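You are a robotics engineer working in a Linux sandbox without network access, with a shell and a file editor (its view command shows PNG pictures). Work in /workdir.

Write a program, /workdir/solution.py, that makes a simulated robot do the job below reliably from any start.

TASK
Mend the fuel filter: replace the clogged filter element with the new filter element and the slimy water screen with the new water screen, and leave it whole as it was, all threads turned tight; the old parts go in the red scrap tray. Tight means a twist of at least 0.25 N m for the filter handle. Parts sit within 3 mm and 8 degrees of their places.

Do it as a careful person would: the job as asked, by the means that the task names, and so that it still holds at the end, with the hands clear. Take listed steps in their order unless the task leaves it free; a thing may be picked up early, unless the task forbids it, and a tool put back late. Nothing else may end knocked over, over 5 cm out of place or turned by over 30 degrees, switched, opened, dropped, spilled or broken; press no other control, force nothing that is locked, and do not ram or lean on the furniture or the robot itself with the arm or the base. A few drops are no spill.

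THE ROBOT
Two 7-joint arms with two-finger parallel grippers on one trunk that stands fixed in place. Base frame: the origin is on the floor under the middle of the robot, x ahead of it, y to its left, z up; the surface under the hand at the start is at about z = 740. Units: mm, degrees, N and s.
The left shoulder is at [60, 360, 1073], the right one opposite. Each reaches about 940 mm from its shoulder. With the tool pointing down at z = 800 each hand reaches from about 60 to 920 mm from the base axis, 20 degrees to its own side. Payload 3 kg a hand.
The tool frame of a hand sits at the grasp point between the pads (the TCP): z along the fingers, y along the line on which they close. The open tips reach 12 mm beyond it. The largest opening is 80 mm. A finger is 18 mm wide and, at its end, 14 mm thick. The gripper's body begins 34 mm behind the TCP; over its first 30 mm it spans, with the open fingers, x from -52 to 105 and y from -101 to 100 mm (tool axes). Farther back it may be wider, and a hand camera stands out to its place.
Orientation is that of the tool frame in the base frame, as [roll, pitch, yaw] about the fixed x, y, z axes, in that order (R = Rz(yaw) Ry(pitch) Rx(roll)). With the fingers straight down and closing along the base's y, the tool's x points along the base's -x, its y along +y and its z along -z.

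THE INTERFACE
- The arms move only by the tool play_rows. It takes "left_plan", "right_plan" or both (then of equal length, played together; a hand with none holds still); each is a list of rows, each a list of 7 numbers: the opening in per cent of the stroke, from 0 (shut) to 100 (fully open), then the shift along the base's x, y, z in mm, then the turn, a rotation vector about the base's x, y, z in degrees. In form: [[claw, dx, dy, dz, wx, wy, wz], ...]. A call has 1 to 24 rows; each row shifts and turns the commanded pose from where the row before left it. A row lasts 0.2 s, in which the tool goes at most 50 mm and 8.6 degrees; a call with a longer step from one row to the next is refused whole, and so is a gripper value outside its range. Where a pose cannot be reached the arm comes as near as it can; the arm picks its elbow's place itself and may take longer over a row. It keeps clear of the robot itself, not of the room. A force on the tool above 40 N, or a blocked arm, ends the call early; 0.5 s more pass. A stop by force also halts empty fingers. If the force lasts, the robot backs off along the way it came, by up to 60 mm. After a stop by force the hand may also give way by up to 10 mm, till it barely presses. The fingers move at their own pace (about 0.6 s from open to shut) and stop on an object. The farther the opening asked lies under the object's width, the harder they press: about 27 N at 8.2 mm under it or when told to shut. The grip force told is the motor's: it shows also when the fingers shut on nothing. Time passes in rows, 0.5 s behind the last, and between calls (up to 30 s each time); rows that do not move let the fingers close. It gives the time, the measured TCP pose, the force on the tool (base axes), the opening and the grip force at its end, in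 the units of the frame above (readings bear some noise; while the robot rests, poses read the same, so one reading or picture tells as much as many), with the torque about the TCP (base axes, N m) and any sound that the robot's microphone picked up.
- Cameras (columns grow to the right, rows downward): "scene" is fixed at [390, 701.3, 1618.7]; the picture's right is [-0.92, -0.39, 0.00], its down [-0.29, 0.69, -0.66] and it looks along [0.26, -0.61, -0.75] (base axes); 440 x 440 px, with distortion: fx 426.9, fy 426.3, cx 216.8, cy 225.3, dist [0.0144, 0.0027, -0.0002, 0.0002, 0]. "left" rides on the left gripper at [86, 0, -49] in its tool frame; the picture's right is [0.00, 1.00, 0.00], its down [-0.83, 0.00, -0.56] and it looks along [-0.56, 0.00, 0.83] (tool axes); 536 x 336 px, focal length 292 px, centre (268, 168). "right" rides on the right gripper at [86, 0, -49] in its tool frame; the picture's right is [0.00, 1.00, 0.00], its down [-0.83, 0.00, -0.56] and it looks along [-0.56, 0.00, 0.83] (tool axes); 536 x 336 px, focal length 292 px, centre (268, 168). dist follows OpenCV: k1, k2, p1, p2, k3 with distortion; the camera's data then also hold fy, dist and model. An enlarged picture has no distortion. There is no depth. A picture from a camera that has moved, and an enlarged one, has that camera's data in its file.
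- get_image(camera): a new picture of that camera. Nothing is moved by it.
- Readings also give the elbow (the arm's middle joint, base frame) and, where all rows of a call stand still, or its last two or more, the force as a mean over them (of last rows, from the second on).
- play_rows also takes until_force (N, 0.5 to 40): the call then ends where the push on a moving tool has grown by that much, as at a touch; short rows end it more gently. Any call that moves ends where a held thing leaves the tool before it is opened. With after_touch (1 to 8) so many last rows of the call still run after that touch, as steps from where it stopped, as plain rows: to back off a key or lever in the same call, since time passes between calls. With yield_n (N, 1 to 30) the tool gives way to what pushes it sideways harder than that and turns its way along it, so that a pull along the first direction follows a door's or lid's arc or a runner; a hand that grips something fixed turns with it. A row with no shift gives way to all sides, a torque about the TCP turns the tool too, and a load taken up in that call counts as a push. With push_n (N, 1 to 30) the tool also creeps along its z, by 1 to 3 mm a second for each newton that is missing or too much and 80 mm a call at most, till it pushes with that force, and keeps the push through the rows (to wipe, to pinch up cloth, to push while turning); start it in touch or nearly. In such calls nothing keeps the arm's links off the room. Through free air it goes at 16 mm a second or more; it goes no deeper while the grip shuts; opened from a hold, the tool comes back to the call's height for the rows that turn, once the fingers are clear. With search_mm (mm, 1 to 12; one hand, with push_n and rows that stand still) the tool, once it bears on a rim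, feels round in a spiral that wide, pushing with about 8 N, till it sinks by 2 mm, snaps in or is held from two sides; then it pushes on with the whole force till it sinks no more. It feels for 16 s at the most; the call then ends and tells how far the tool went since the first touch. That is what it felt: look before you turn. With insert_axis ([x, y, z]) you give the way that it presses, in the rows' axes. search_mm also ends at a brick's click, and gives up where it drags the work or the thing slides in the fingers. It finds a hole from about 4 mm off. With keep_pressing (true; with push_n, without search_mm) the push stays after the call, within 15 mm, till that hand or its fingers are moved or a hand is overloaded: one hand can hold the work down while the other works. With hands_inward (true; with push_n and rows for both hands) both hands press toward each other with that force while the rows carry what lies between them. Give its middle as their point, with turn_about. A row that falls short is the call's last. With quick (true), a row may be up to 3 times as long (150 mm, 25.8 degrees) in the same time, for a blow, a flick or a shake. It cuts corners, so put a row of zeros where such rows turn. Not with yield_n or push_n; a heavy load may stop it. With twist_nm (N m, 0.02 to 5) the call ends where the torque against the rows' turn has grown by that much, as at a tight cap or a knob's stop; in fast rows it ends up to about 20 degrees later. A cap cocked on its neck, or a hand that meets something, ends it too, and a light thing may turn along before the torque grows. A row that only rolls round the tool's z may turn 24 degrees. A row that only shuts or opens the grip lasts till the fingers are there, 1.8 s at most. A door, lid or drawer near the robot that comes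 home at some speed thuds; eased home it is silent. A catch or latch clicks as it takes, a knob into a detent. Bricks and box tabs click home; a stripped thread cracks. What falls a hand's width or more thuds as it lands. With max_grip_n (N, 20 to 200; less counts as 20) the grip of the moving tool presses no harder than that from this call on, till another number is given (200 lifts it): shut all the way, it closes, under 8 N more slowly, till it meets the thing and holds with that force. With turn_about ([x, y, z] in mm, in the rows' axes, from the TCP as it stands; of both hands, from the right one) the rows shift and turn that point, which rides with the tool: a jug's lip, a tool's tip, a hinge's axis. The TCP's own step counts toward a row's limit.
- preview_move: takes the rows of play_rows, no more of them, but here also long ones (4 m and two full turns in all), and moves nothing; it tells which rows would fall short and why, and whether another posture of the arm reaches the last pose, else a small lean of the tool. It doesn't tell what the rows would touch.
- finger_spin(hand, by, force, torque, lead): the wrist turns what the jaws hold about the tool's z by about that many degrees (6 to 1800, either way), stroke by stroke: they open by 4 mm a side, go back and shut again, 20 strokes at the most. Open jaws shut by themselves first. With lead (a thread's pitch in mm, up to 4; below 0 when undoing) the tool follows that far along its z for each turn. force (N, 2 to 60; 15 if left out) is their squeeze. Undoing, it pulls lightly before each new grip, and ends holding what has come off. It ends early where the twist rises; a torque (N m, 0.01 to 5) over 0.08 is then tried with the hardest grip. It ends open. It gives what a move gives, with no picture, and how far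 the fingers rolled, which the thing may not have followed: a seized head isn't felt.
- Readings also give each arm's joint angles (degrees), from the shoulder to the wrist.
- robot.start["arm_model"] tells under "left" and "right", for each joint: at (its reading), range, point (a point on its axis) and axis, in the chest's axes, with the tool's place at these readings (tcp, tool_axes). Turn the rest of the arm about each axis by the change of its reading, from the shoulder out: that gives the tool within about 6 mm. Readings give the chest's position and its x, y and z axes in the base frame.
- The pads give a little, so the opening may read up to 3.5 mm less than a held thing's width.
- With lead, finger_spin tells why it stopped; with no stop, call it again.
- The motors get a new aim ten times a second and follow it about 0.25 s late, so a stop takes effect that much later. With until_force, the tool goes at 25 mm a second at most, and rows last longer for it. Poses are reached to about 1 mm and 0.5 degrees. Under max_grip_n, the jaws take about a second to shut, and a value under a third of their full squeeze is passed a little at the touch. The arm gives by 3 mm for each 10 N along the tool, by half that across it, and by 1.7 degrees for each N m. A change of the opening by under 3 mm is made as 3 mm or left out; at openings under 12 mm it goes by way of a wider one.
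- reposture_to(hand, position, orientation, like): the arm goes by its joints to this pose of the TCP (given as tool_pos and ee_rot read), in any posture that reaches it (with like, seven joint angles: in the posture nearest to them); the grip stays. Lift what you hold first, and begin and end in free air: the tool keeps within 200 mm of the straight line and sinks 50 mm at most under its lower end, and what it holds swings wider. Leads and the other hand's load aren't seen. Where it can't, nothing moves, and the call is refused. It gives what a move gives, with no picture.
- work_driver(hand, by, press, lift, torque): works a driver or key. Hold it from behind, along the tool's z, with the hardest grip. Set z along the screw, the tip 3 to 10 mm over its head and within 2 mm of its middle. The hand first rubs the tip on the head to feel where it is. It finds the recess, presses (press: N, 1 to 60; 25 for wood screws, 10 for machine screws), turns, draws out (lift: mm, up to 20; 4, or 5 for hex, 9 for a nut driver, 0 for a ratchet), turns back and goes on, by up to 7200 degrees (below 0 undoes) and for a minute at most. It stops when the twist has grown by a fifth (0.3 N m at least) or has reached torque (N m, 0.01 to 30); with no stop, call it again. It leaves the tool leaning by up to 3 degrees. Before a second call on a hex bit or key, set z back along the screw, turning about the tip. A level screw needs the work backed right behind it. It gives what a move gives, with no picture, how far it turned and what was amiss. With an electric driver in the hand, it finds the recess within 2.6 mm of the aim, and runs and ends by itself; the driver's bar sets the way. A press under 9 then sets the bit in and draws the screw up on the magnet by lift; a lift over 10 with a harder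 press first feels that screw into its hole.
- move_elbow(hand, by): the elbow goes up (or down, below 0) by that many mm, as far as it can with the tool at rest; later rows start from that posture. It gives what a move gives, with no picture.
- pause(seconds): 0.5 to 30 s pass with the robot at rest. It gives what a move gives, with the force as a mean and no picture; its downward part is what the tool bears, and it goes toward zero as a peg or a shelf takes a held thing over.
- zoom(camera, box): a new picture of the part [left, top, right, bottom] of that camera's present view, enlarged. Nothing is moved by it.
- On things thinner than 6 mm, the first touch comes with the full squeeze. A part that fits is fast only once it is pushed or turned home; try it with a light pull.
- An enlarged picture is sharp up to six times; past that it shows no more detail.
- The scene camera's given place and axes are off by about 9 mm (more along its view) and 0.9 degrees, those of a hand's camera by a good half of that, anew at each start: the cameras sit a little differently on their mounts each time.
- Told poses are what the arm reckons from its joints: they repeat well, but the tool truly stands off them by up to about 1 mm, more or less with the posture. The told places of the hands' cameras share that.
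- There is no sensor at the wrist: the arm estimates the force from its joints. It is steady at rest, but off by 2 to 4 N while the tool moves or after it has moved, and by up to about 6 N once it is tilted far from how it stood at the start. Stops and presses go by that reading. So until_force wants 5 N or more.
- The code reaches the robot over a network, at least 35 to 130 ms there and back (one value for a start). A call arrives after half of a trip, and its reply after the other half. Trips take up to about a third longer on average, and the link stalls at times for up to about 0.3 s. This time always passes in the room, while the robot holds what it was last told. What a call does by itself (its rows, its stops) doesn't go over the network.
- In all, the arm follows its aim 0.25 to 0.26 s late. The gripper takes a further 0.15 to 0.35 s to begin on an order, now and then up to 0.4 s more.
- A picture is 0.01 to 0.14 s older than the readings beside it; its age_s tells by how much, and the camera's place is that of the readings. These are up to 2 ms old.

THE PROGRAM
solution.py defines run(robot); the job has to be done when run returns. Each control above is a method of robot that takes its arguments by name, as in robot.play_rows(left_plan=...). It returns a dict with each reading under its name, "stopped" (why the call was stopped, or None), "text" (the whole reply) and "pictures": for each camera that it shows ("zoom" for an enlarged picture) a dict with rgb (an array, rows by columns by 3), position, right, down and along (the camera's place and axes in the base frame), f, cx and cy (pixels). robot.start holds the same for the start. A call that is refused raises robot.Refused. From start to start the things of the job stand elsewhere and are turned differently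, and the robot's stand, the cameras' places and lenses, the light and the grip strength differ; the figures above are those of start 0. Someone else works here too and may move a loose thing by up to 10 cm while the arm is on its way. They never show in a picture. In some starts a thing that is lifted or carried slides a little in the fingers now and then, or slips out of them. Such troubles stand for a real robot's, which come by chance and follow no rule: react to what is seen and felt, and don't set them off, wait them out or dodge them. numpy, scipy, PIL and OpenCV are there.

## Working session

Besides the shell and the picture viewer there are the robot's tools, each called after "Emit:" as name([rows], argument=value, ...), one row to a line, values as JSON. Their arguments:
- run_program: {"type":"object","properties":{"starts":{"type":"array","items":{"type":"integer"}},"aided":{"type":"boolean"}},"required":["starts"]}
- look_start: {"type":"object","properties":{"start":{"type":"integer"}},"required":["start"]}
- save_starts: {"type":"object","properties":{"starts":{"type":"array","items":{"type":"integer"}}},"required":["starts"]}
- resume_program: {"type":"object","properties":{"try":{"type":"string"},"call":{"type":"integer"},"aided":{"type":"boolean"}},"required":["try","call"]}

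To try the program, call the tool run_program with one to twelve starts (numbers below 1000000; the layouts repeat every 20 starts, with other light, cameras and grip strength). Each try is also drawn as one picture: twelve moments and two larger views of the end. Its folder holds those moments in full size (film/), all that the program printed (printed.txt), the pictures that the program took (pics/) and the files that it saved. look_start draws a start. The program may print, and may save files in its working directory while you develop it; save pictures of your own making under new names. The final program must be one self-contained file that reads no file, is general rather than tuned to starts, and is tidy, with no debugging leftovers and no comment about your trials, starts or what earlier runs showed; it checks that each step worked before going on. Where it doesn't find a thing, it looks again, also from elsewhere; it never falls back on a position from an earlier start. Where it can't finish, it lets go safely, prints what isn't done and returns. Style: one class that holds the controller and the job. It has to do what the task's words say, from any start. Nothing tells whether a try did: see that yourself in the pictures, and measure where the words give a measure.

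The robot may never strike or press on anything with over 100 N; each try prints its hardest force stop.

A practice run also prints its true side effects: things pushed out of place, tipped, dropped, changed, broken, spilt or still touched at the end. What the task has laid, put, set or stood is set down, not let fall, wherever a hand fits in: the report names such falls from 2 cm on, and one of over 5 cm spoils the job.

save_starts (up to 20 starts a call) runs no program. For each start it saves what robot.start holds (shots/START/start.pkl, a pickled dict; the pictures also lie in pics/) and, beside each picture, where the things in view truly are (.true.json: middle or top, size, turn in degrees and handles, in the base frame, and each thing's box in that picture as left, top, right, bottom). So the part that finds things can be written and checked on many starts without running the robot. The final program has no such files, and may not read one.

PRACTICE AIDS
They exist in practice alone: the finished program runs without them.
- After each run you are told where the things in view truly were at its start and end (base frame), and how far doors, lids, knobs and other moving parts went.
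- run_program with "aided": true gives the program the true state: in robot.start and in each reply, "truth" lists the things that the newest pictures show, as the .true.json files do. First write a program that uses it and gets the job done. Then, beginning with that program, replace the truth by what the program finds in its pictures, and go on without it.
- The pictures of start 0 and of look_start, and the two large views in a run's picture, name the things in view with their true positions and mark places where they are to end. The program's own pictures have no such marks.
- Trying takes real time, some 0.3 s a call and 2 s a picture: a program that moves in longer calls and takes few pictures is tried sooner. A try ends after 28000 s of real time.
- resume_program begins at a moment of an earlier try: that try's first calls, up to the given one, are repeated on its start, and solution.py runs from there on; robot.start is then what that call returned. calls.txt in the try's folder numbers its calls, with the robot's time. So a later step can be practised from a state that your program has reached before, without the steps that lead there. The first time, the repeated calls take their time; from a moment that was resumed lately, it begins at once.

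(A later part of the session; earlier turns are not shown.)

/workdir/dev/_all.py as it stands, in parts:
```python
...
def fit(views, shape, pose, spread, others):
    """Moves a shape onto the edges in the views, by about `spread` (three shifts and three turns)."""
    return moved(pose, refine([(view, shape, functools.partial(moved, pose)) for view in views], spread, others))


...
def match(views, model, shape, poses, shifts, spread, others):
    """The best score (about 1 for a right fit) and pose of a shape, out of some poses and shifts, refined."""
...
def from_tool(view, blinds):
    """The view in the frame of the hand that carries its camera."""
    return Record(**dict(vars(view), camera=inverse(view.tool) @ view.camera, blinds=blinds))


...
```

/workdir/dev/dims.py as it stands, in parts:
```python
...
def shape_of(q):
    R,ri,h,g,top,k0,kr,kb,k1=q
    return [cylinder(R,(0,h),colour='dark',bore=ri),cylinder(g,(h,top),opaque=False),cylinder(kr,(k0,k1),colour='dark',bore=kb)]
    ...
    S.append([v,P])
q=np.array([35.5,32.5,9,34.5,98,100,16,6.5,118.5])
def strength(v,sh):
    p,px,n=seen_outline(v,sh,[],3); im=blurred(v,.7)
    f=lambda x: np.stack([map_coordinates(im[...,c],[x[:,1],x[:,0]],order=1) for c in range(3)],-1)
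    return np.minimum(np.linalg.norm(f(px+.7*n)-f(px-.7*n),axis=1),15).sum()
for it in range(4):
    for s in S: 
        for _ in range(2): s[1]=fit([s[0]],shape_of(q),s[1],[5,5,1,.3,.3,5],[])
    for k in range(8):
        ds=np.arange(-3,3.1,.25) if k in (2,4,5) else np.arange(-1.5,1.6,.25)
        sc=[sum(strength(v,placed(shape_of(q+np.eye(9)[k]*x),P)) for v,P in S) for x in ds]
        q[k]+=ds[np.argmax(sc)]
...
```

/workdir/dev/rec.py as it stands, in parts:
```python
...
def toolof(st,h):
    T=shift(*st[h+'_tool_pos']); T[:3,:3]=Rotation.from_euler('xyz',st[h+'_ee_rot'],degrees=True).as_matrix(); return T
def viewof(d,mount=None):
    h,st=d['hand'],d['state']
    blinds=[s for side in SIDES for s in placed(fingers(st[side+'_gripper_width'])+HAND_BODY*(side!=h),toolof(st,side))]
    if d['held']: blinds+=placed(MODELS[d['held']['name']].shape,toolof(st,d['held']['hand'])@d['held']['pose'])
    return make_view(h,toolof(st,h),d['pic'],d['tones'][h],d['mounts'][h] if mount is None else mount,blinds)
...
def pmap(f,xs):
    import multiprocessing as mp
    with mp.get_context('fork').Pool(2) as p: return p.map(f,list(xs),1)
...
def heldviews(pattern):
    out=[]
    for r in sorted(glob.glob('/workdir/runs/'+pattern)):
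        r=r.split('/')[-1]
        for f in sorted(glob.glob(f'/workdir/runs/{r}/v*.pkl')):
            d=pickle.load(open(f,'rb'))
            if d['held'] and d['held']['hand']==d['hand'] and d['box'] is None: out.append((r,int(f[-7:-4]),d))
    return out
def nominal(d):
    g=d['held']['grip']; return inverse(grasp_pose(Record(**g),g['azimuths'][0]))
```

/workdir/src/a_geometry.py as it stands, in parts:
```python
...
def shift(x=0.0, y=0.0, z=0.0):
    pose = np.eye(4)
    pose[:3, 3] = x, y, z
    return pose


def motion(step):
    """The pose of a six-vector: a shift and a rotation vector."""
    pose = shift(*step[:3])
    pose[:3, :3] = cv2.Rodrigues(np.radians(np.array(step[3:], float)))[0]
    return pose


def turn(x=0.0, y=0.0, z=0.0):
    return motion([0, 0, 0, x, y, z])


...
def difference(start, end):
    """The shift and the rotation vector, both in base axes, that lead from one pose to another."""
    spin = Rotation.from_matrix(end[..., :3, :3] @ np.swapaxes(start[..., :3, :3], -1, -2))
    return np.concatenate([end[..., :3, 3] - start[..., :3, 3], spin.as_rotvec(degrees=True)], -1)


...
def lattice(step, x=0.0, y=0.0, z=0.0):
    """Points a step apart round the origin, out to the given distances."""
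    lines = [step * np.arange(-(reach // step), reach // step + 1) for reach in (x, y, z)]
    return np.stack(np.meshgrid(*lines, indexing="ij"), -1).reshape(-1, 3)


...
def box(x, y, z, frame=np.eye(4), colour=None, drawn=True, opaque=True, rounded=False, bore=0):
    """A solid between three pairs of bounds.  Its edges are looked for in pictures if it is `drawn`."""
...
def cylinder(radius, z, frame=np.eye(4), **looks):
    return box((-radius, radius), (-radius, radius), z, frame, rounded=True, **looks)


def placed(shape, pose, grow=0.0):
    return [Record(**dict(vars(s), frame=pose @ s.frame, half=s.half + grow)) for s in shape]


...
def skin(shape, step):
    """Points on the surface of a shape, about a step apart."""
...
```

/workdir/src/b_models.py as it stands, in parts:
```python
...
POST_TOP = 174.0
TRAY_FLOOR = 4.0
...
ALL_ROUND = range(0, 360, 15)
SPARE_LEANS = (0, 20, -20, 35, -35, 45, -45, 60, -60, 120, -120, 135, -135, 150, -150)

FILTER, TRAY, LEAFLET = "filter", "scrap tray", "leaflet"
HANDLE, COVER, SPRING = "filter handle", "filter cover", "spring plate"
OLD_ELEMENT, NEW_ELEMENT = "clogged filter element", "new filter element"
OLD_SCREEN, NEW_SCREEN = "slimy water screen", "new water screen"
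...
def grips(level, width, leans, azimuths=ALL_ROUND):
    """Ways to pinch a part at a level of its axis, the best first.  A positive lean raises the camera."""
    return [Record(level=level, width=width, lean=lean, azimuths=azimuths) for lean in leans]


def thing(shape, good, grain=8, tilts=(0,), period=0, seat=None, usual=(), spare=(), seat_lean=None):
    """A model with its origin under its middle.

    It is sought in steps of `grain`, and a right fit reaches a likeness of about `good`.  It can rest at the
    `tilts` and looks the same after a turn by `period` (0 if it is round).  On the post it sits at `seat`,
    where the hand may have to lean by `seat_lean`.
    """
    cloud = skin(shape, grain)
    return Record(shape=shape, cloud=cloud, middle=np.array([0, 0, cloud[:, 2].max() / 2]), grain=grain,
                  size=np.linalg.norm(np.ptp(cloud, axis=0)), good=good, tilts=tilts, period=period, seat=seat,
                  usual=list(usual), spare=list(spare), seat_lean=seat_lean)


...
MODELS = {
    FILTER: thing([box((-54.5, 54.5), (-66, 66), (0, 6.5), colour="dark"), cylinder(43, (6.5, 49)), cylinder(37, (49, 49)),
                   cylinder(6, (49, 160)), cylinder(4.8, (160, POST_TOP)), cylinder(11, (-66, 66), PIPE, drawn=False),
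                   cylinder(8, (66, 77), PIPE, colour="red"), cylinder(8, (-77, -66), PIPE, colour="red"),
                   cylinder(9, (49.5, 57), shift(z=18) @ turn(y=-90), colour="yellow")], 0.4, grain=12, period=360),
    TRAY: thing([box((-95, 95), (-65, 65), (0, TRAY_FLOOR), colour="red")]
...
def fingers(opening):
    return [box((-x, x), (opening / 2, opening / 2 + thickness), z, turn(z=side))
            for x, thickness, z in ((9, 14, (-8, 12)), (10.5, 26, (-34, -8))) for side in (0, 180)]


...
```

View /workdir/dev/m.png

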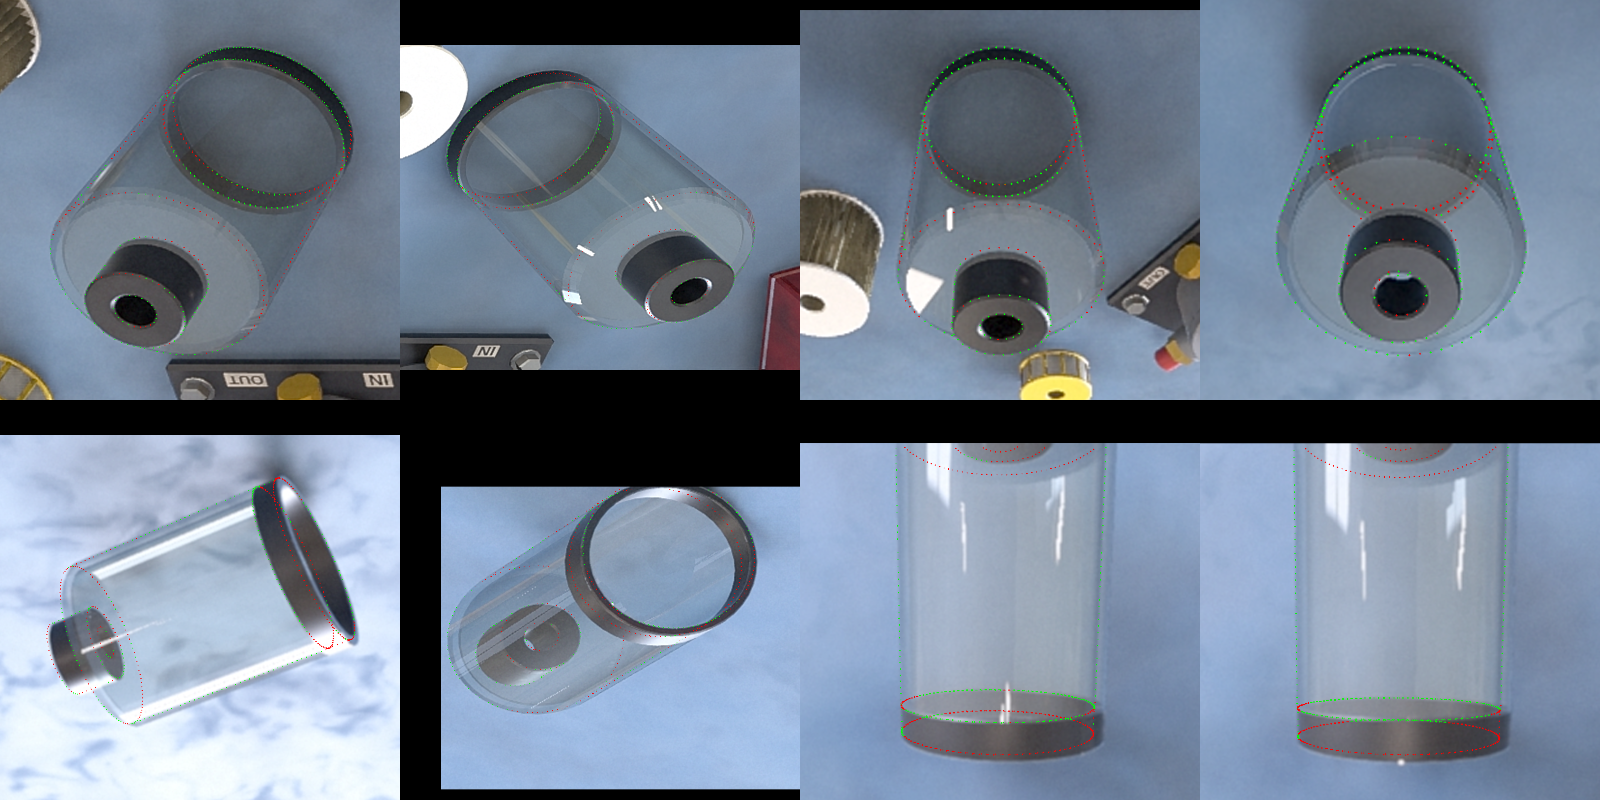

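```bash
cd /workdir && python - <<'EOF'
s=open('dev/dims.py').read()
s=s.replace("q=np.array([35.5,32.5,9,34.5,98,100,16,6.5,118.5])","q=np.array([35.5,32.5,12,35,98,100,16,6.75,118.5])").replace("for k in range(8):","for k in range(1,8):").replace("15).sum()","15).mean()")
s=s.replace("for x in ds]","-1e3*(k==1 and q[1]+x>33.6) for x in ds]").replace("for _ in range(2): s[1]=fit([s[0]],shape_of(q),s[1],[5,5,1,.3,.3,5],[])","s[1]=match([s[0]],MODELS[COVER],shape_of(q),[s[1]],lattice(1,3,3,1),[5,5,1,.3,.3,5],[])[1]")
open('dev/dims.py','w').write(s)
EOF
export OMP_NUM_THREADS=1 OPENBLAS_NUM_THREADS=1; python dev/dims.py
```

```text
[35.5, 32.25, 11.75, 35.75, 98.75, 99.75, 15.75, 6.5, 118.5]
[35.5, 32.25, 11.75, 35.75, 98.75, 99.5, 15.75, 6.5, 118.5]
[35.5, 32.25, 11.75, 35.75, 98.75, 99.5, 15.75, 6.5, 118.5]
[35.5, 32.25, 11.75, 35.75, 98.75, 99.5, 15.75, 6.5, 118.5]
```

View /workdir/dev/m.png

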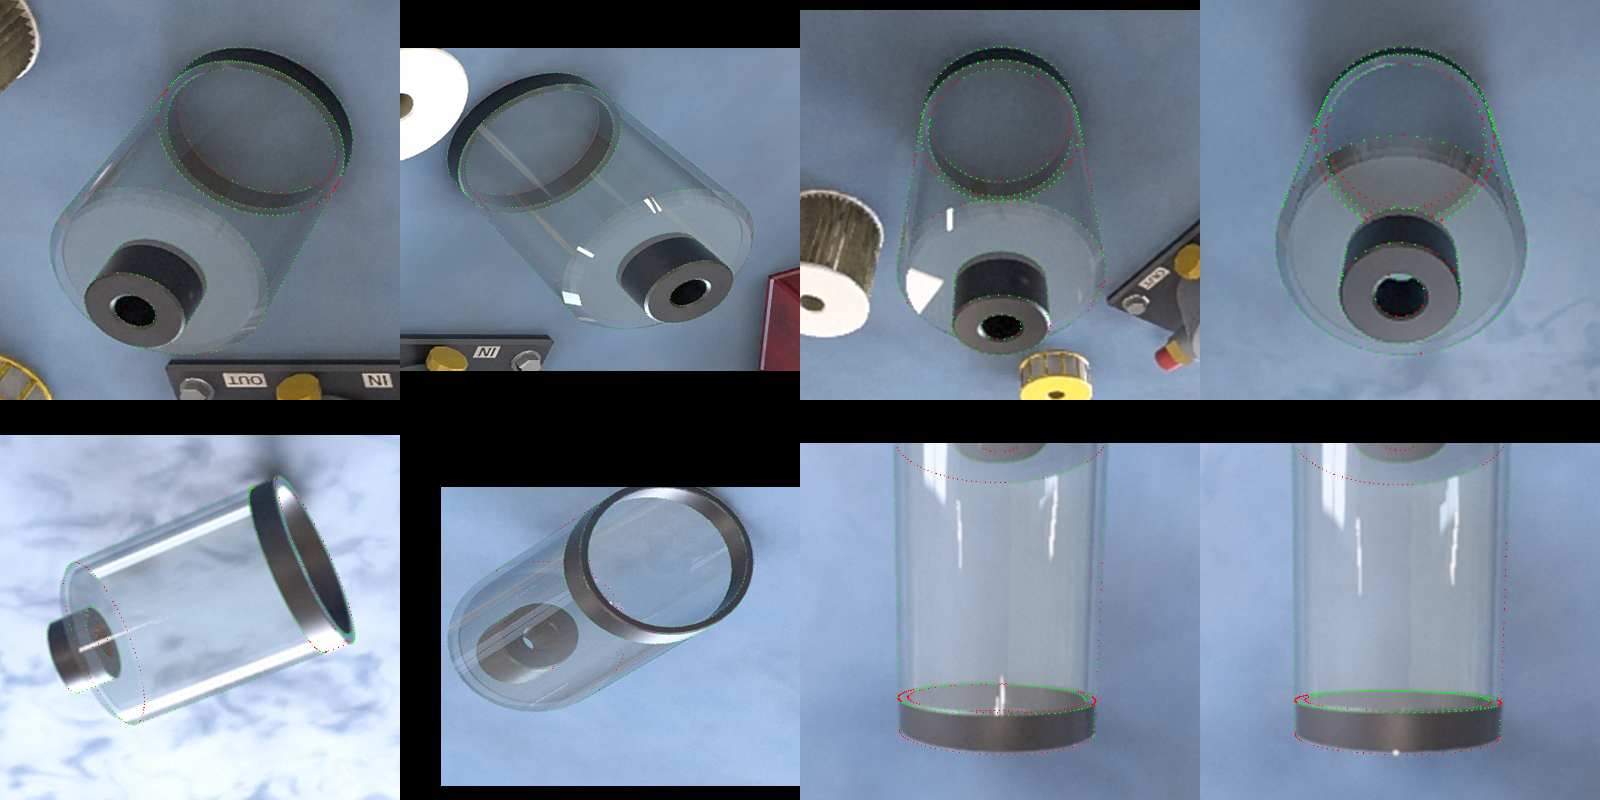

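```bash
cd /workdir && cp -r src dev/src_v1 && python - <<'EOF'
p='src/b_models.py'; s=open(p).read()
a=s.index('SPARE_LEANS = '); b=s.index('FILTER, TRAY')
s=s[:a]+'''RIGHTING = (0, 20, -20, 35, 45, 60, 70, -35, -45, -60)
TOPPLING = (90, 110, -110, 120, -120, 135, -135, 155, -155)

'''+s[b:]
a=s.index('def thing('); b=s.index('WRIST = ')
s=s[:a]+'''def thing(shape, good, grain=8, tilts=(0,), period=0, seat=None, usual=(), spare=(), seat_lean=None, wobble=20):
    """A model with its origin under its middle.

    It is sought in steps of `grain`, and a right fit reaches a likeness of about `good`.  It can rest at the
    `tilts`, to which it falls back from `wobble` degrees off, and it looks the same after a turn by `period`
    (0 if it is round).  On the post it sits at `seat`, where the hand may have to lean by `seat_lean`.
    """
    cloud = skin(shape, grain)
    return Record(shape=shape, cloud=cloud, middle=np.array([0, 0, cloud[:, 2].max() / 2]), grain=grain,
                  size=np.linalg.norm(np.ptp(cloud, axis=0)), good=good, tilts=tilts, period=period, seat=seat,
                  usual=list(usual), spare=list(spare), seat_lean=seat_lean, wobble=wobble)


def element(cap, paper):
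    shape = [cylinder(28, (0, 2), colour=cap, bore=7), cylinder(27.5, (2, 54), colour=paper, bore=7),
             cylinder(28, (54, 56), colour=cap, bore=7)]
    return thing(shape, 0.6, tilts=(0, 90), seat=66, usual=grips(46, 55, (50, 55, 60, 65)),
                 spare=grips(46, 55, RIGHTING) + grips(28, 55, TOPPLING[:3]))


def screen(colour, leans):
    return thing([cylinder(27, (0, 24), colour=colour, bore=7)], 0.55, tilts=(0, 90), seat=42, seat_lean=70,
                 usual=grips(21, 53, leans), spare=grips(17, 53, RIGHTING) + grips(12, 53, TOPPLING[:3]), wobble=30)


PIPE = shift(z=24) @ turn(x=90)
MODELS = {
    FILTER: thing([box((-54.5, 54.5), (-66, 66), (0, 6.5), colour="dark"), cylinder(43, (6.5, 49)),
                   cylinder(37, (49, 49)), cylinder(6, (49, 160)), cylinder(4.8, (160, POST_TOP)),
                   cylinder(11, (-66, 66), PIPE, drawn=False), cylinder(8, (66, 77), PIPE, colour="red"),
                   cylinder(8, (-77, -66), PIPE, colour="red"),
                   cylinder(9, (49.5, 57), shift(z=18) @ turn(y=-90), colour="yellow")], 0.4, grain=12, period=360),
    TRAY: thing([box((-95, 95), (-65, 65), (0, TRAY_FLOOR), colour="red")]
                + [box((-100, 100), y, (0, 35), colour="red") for y in ((-70, -65), (65, 70))]
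                + [box(x, (-70, 70), (0, 35), colour="red") for x in ((-100, -95), (95, 100))],
                0.45, grain=20, period=180),
    LEAFLET: thing([box((0, 3), (-210, 210), (0, 297), shift(x=-96) @ turn(y=27), colour="foreign"),
                    box((-20, 96), (-210, 210), (0, 140), drawn=False)], 0.75, grain=30, period=360),
    HANDLE: thing([cylinder(11, (0, 28), colour="yellow"),
                   cylinder(5.5, (-30, 30), shift(z=22.5) @ turn(y=90), colour="yellow")],
                  0.55, grain=6, tilts=(0, 90, 180), period=180, seat=161, usual=grips(18, 22, (0,), (0, 180)),
                  spare=grips(22.5, 60, RIGHTING + TOPPLING, (90, 270))),
    COVER: thing([cylinder(35.5, (0, 12), colour="dark", bore=32.3),
                  cylinder(35.5, (12, 100), drawn=False, opaque=False),
                  cylinder(16, (99.5, 118.5), colour="dark", bore=6.5)],
                 0.5, tilts=(0, 90, 180), seat=42, usual=grips(117.5, 32, (0,)) + grips(118.5, 32, (-10, 10)),
                 spare=grips(114, 32, RIGHTING[1:]) + grips(60, 71, TOPPLING[:3]) + grips(10, 71, TOPPLING[3:])),
    SPRING: thing([cylinder(20, (0, 3), colour="steel", bore=6.5), cylinder(12, (3, 18), colour="steel", bore=9.5)],
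                  0.5, grain=6, tilts=(0, 116, 180), seat=122, usual=grips(20, 25, (0, -10, 10)), wobble=45,
                  spare=grips(19, 25, RIGHTING[1:4]) + grips(1.5, 40, (90, 100, -70, -80, 0, 180, 155, -135))),
    OLD_ELEMENT: element("dark", "dark"),
    NEW_ELEMENT: element("white", "foreign"),
    OLD_SCREEN: screen("dark", (25, 30)),
    NEW_SCREEN: screen("yellow", (50, 45, 65)),
}
'''+s[b:]
open(p,'w').write(s)
EOF
cat > dev/t.py <<'EOF'
exec(open('/workdir/dev/rec.py').read())
H=heldviews('019*'); rng=np.random.default_rng(0)
IN_HAND=[1.5,1,1.5,.3,1.5,.5]
def est(own,model,pose,SIG):
    shape=placed(model.shape,pose); res=[]
    for angle in range(-24,25,6):
        score,change=match([own],model,shape,[turn(y=angle)],lattice(2,12,0,12),IN_HAND,[])
        res.append((score,change,np.linalg.norm(difference(np.eye(4),change))))
    return [max(res,key=lambda r:r[0]*np.exp(-r[2]/s)) for s in SIG]
def one(i):
    r,n,d=H[i]; name=d['held']['name']; m=MODELS[name]; t=d['truth'][name]; T=toolof(d['state'],d['hand'])
    if t['tilt']>20 or np.abs(difference(d['held']['pose'],nominal(d))).max()>9: return None
    own=from_tool(viewof(d),fingers(d['state'][d['hand']+'_gripper_width'])); out=[]
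    g=np.random.default_rng(i)
    for pert in (np.eye(4),motion([g.normal()*3,0,g.normal()*3,0,g.normal()*8,0])):
        P=pert@nominal(d); row=[]
        for s,c,_ in est(own,m,P,(15,30,60)):
            Q=c@P; dd=difference(T@nominal(d),T@Q); row.append([s,np.hypot(*dd[:2]),dd[2],np.linalg.norm(dd[3:])])
        dd=difference(T@nominal(d),T@P); row.append([0,np.hypot(*dd[:2]),dd[2],np.linalg.norm(dd[3:])])
        out.append(row)
    return name,out
R=[r for r in pmap(one,range(len(H))) if r]
for name in MODELS:
    a=np.abs(np.array([o for n,o in R if n==name]))
    if len(a):
        print(name,len(a),'score min',a[:,0,1,0].min().round(2))
        for k in range(2): print('   ',' | '.join(f"{np.median(a[:,k,j,1:],0)} {a[:,k,j,1:].max(0)}" for j in range(3+k)))
EOF
export OMP_NUM_THREADS=1 OPENBLAS_NUM_THREADS=1; time python dev/t.py
```

```text
filter handle 8 score min 0.72
    [3.8 1.5 1.9] [9.1 4.6 6.6] | [3.8 1.5 1.9] [9.1 4.6 6.6] | [6.6 3.  2.4] [10.4  6.2  6.6]
    [5.3 3.  2.6] [12.5  6.7  8.9] | [5.8 3.1 1.9] [12.5  6.7 13.9] | [6.8 5.6 1.2] [14.6 13.4 13.9] | [1.9 1.8 4.4] [ 4.3  6.5 13.3]
filter cover 5 score min 0.45
    [1.  2.1 0.1] [1.5 2.4 0.4] | [1.  2.1 0.1] [1.5 2.4 0.4] | [1.  2.1 0.1] [1.5 2.4 0.4]
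    [0.5 1.4 0.9] [1.4 2.8 4. ] | [0.5 1.4 0.9] [1.4 2.8 4. ] | [0.7 1.4 1.2] [4.8 5.2 2. ] | [13.   1.8  7.8] [25.1  7.8 11.5]
spring plate 8 score min 0.93
    [4.1 2.7 0.4] [10.3  5.7  7.4] | [4.1 3.4 0.5] [10.3  5.7  7.4] | [4.1 3.4 0.5] [10.3  5.7  7.4]
    [2.7 3.4 3.3] [7.5 5.  7.8] | [2.7 3.4 4.1] [ 7.5  5.5 11.1] | [1.8 3.4 4.1] [ 7.5  8.4 26.3] | [2.3 1.3 4.3] [ 7.2  4.  15.2]
clogged filter element 35 score min 0.87
    [1.2 1.9 0.4] [1.8 5.6 1.8] | [1.2 1.9 0.4] [1.8 5.6 1.8] | [1.2 1.9 0.4] [4.9 5.6 5.6]
    [2.5 2.1 1.5] [19.   6.2 21.2] | [1.6 2.1 1. ] [19.   6.2 21.2] | [1.3 2.  0.6] [19.   6.2 21.2] | [5.3 2.3 7.4] [18.9 10.5 21.3]
new filter element 4 score min 0.93
    [0.4 1.8 0.4] [1.4 3.  0.6] | [6.8 2.8 7.3] [9.  4.4 8.7] | [7.9 2.8 8. ] [10.7  4.4 10.1]
    [8.4 2.5 8.3] [10.6  3.1 12.4] | [8.8 2.5 8.8] [10.6  4.8 12.4] | [8.6 1.9 8.8] [10.   4.8  9.6] | [4.2 2.8 5.2] [10.9  4.6 12.6]
slimy water screen 8 score min 1.03
    [5.3 1.4 5.3] [6.4 3.9 6.1] | [5.3 1.4 5.3] [6.4 3.9 6.1] | [5.3 1.3 5.5] [6.6 3.9 9.3]
    [5.4 1.5 5.7] [6.9 4.7 9.2] | [5.4 1.5 5.7] [6.9 4.7 9.2] | [5.1 1.4 4.2] [6.9 4.7 9.5] | [4.4 1.3 4.1] [ 6.7  2.5 13.3]
new water screen 4 score min 1.47
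    [0.9 1.6 0.4] [1.3 4.4 0.8] | [0.9 1.6 0.4] [1.3 4.4 0.8] | [0.9 1.6 0.4] [1.3 4.4 0.8]
    [1.  1.3 3.4] [2.2 2.6 7.2] | [0.8 0.9 0.6] [1.  1.9 5.7] | [0.9 1.6 0.4] [1.2 4.2 0.4] | [5.5 1.6 6.2] [7.3 3.1 9.2]
real	0m19.566s
user	0m35.632s
sys	0m0.661s
```

```bash
cd /workdir && cat > dev/t.py <<'EOF'
exec(open('/workdir/dev/rec.py').read())
H=heldviews('019*')
IN_HAND=[1,1,1,.3,1,.5]
def est(d,pose,sig=15):
    own=from_tool(viewof(d),fingers(d['state'][d['hand']+'_gripper_width'])); model=MODELS[d['held']['name']]
    shape=placed(model.shape,pose); res=[match([own],model,shape,[np.eye(4)],lattice(1),IN_HAND,[])]
    for angle in range(-24,25,6):
        res.append(match([own],model,shape,[turn(y=angle)],lattice(2,12,0,12),IN_HAND,[]))
    return max(res,key=lambda r:r[0]*np.exp(-np.linalg.norm(difference(np.eye(4),r[1]))/sig))
def one(i):
    (r,n,d),(r2,n2,d2)=H[i:i+2]
    if r!=r2 or n2!=n+1 or np.abs(difference(d['held']['pose'],nominal(d))).max()>.1: return None
    s0,c0=est(d,nominal(d)); s1,c1=est(d2,c0@nominal(d))
    return f"{r[-2:]} {n} {d['held']['name'][-12:]} {s0:.2f} {difference(np.eye(4),c0)[[0,1,2,4]]} {s1:.2f} {difference(np.eye(4),c1)[[0,1,2,4]]}"
print('\n'.join(r for r in pmap(one,range(len(H)-1)) if r))
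EOF
export OMP_NUM_THREADS=1 OPENBLAS_NUM_THREADS=1; time python dev/t.py
```

```text
20 21 ilter handle 0.83 [ 0.1  0.1 -0.5 -0.2] 0.78 [-0.2  0.2  0.  -0.2]
20 27 filter cover 0.48 [ 1.2  0.4 -1.8 -0. ] 0.48 [ 0.   0.5 -0.6 -0.1]
20 33 spring plate 0.87 [-1.3  0.1  1.2 -0.5] 0.94 [-1.1 -0.3  1.1 -1.2]
20 39 lter element 1.22 [-0.5 -0.1  0.6  0.3] 1.23 [-1.2  0.2  0.9 -2.3]
20 52 water screen 1.08 [-4.7  0.7  0.3 -5.5] 1.22 [ 3.   0.  -2.   1.1]
20 105 lter element 1.03 [-1.1  1.2  0.8  0.3] 0.87 [ 1.2  0.3 -0.4  0.2]
20 118 lter element 0.90 [-0.4  0.7  1.2 -0. ] 0.91 [-0.1  0.1  0.1 -0. ]
20 131 lter element 0.95 [ 0.1  1.1  1.7 -0.2] 0.94 [ 0.1 -0.2 -1.4 -0. ]
20 144 lter element 1.48 [-1.2  0.7  1.9  0.1] 1.51 [-0.7  0.   0.6  0. ]
20 157 lter element 1.50 [-2.8  0.4  1.5  0.5] 1.43 [ 1.   0.  -0.8 -0. ]
20 170 lter element 1.47 [-2.9  0.2  0.4  0.6] 1.31 [ 0.1 -0.1 -0.3  0. ]
20 186 water screen 1.56 [-1.4  0.2  0.3 -0.5] 1.54 [-0.2  0.4 -1.  -1.1]
23 22 ilter handle 0.70 [-0.9  0.5  1.  -0.4] 0.64 [-0.3  0.1  0.5 -0.1]
23 88 spring plate 1.09 [-0.2 -0.5  0.3  0.5] 1.14 [-0.5  0.   0.4 -0.8]
23 104 lter element 1.04 [-1.3 -0.4  1.3  0.6] 1.01 [-0.6 -0.3  0.6 -0.5]
23 111 water screen 1.35 [-5.2 -0.1  1.  -3.9] 1.04 [-1.4  0.2  0.6  0.9]
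23 120 water screen 1.33 [-0.3 -0.2  0.7 -0.7] 1.18 [-0.5  0.2  0.3 -0.1]
23 192 water screen 1.49 [-1.7  0.4  0.4 -0.1] 1.54 [ 0.6 -0.4 -0.6  0.8]
23 207 lter element 0.90 [-1.4  0.1  1.   0.4] 0.93 [-0.4 -0.3  0.9 -0.1]
23 223 spring plate 1.01 [-1.2  0.2 -0.1 -0.1] 1.05 [ 0.4 -0.6  0.1 -0.3]
23 235 filter cover 0.83 [-3.2  0.8  0.7 -0.1] 0.79 [-1.1  0.1  0.6  0.8]
23 241 filter cover 0.85 [-3.6  0.8  0.4 -0.4] 0.86 [-0.   0.2  0.3 -0.1]
23 247 filter cover 0.85 [-5.   0.4  0.3 -1. ] 0.83 [-0.5  0.6  0.5  0.4]
23 253 filter cover 0.83 [-3.5  0.1  0.2 -0.2] 0.84 [-1.4  1.2  1.6  0. ]
23 308 filter cover 0.86 [-3.3  0.9  0.5 -0.6] 0.83 [-0.7 -0.1  0.7  0.3]
25 25 ilter handle 0.76 [-1.  -0.7 -1.2 -2.6] 0.59 [-0.1 -0.1  0.4 -0.4]
34 22 ilter handle 0.80 [-1.6 -0.8 -0.2 -1.7] 0.66 [-0.9 -0.9  0.  -1.1]
34 28 filter cover 0.71 [ 0.2 -0.   0.2  0.1] 0.58 [-0.1  0.8 -0.   0.1]
34 89 spring plate 0.94 [-2.8 -1.2  0.2 -0.1] 1.00 [ 0.8 -0.3 -0.3  0.5]
34 102 lter element 1.21 [-4.4 -1.1  2.9  0. ] 1.23 [ 1.8 -0.1 -1.2 -0.1]
34 125 lter element 1.05 [-0.4 -1.   0.6  0.8] 1.03 [ 0.1 -0.1  0.8 -0.2]
34 144 lter element 0.97 [ 0.2 -1.  -0.1  0.7] 0.99 [ 0.2 -0.3 -0.   0.1]
34 158 lter element 0.89 [-0.4 -0.8 -0.4  0.7] 1.35 [-3.5  0.2  2.5 -0.6]
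34 176 lter element 1.16 [-0.8 -1.2  0.6  0.2] 1.29 [-2.2 -0.1  1.3 -0.2]
34 195 lter element 0.95 [-0.5 -0.9 -0.8  0.8] 1.01 [-0.  -0.2  0.6 -0. ]
34 212 lter element 0.92 [-1.3 -1.1 -0.1  0.5] 1.15 [-0.3 -0.1  0.7 -0.4]
34 231 lter element 0.91 [ 0.4 -1.  -0.3  0.8] 0.98 [-0.2 -0.3  0.2  0. ]
real	0m11.026s
user	0m20.452s
sys	0m0.416s
```

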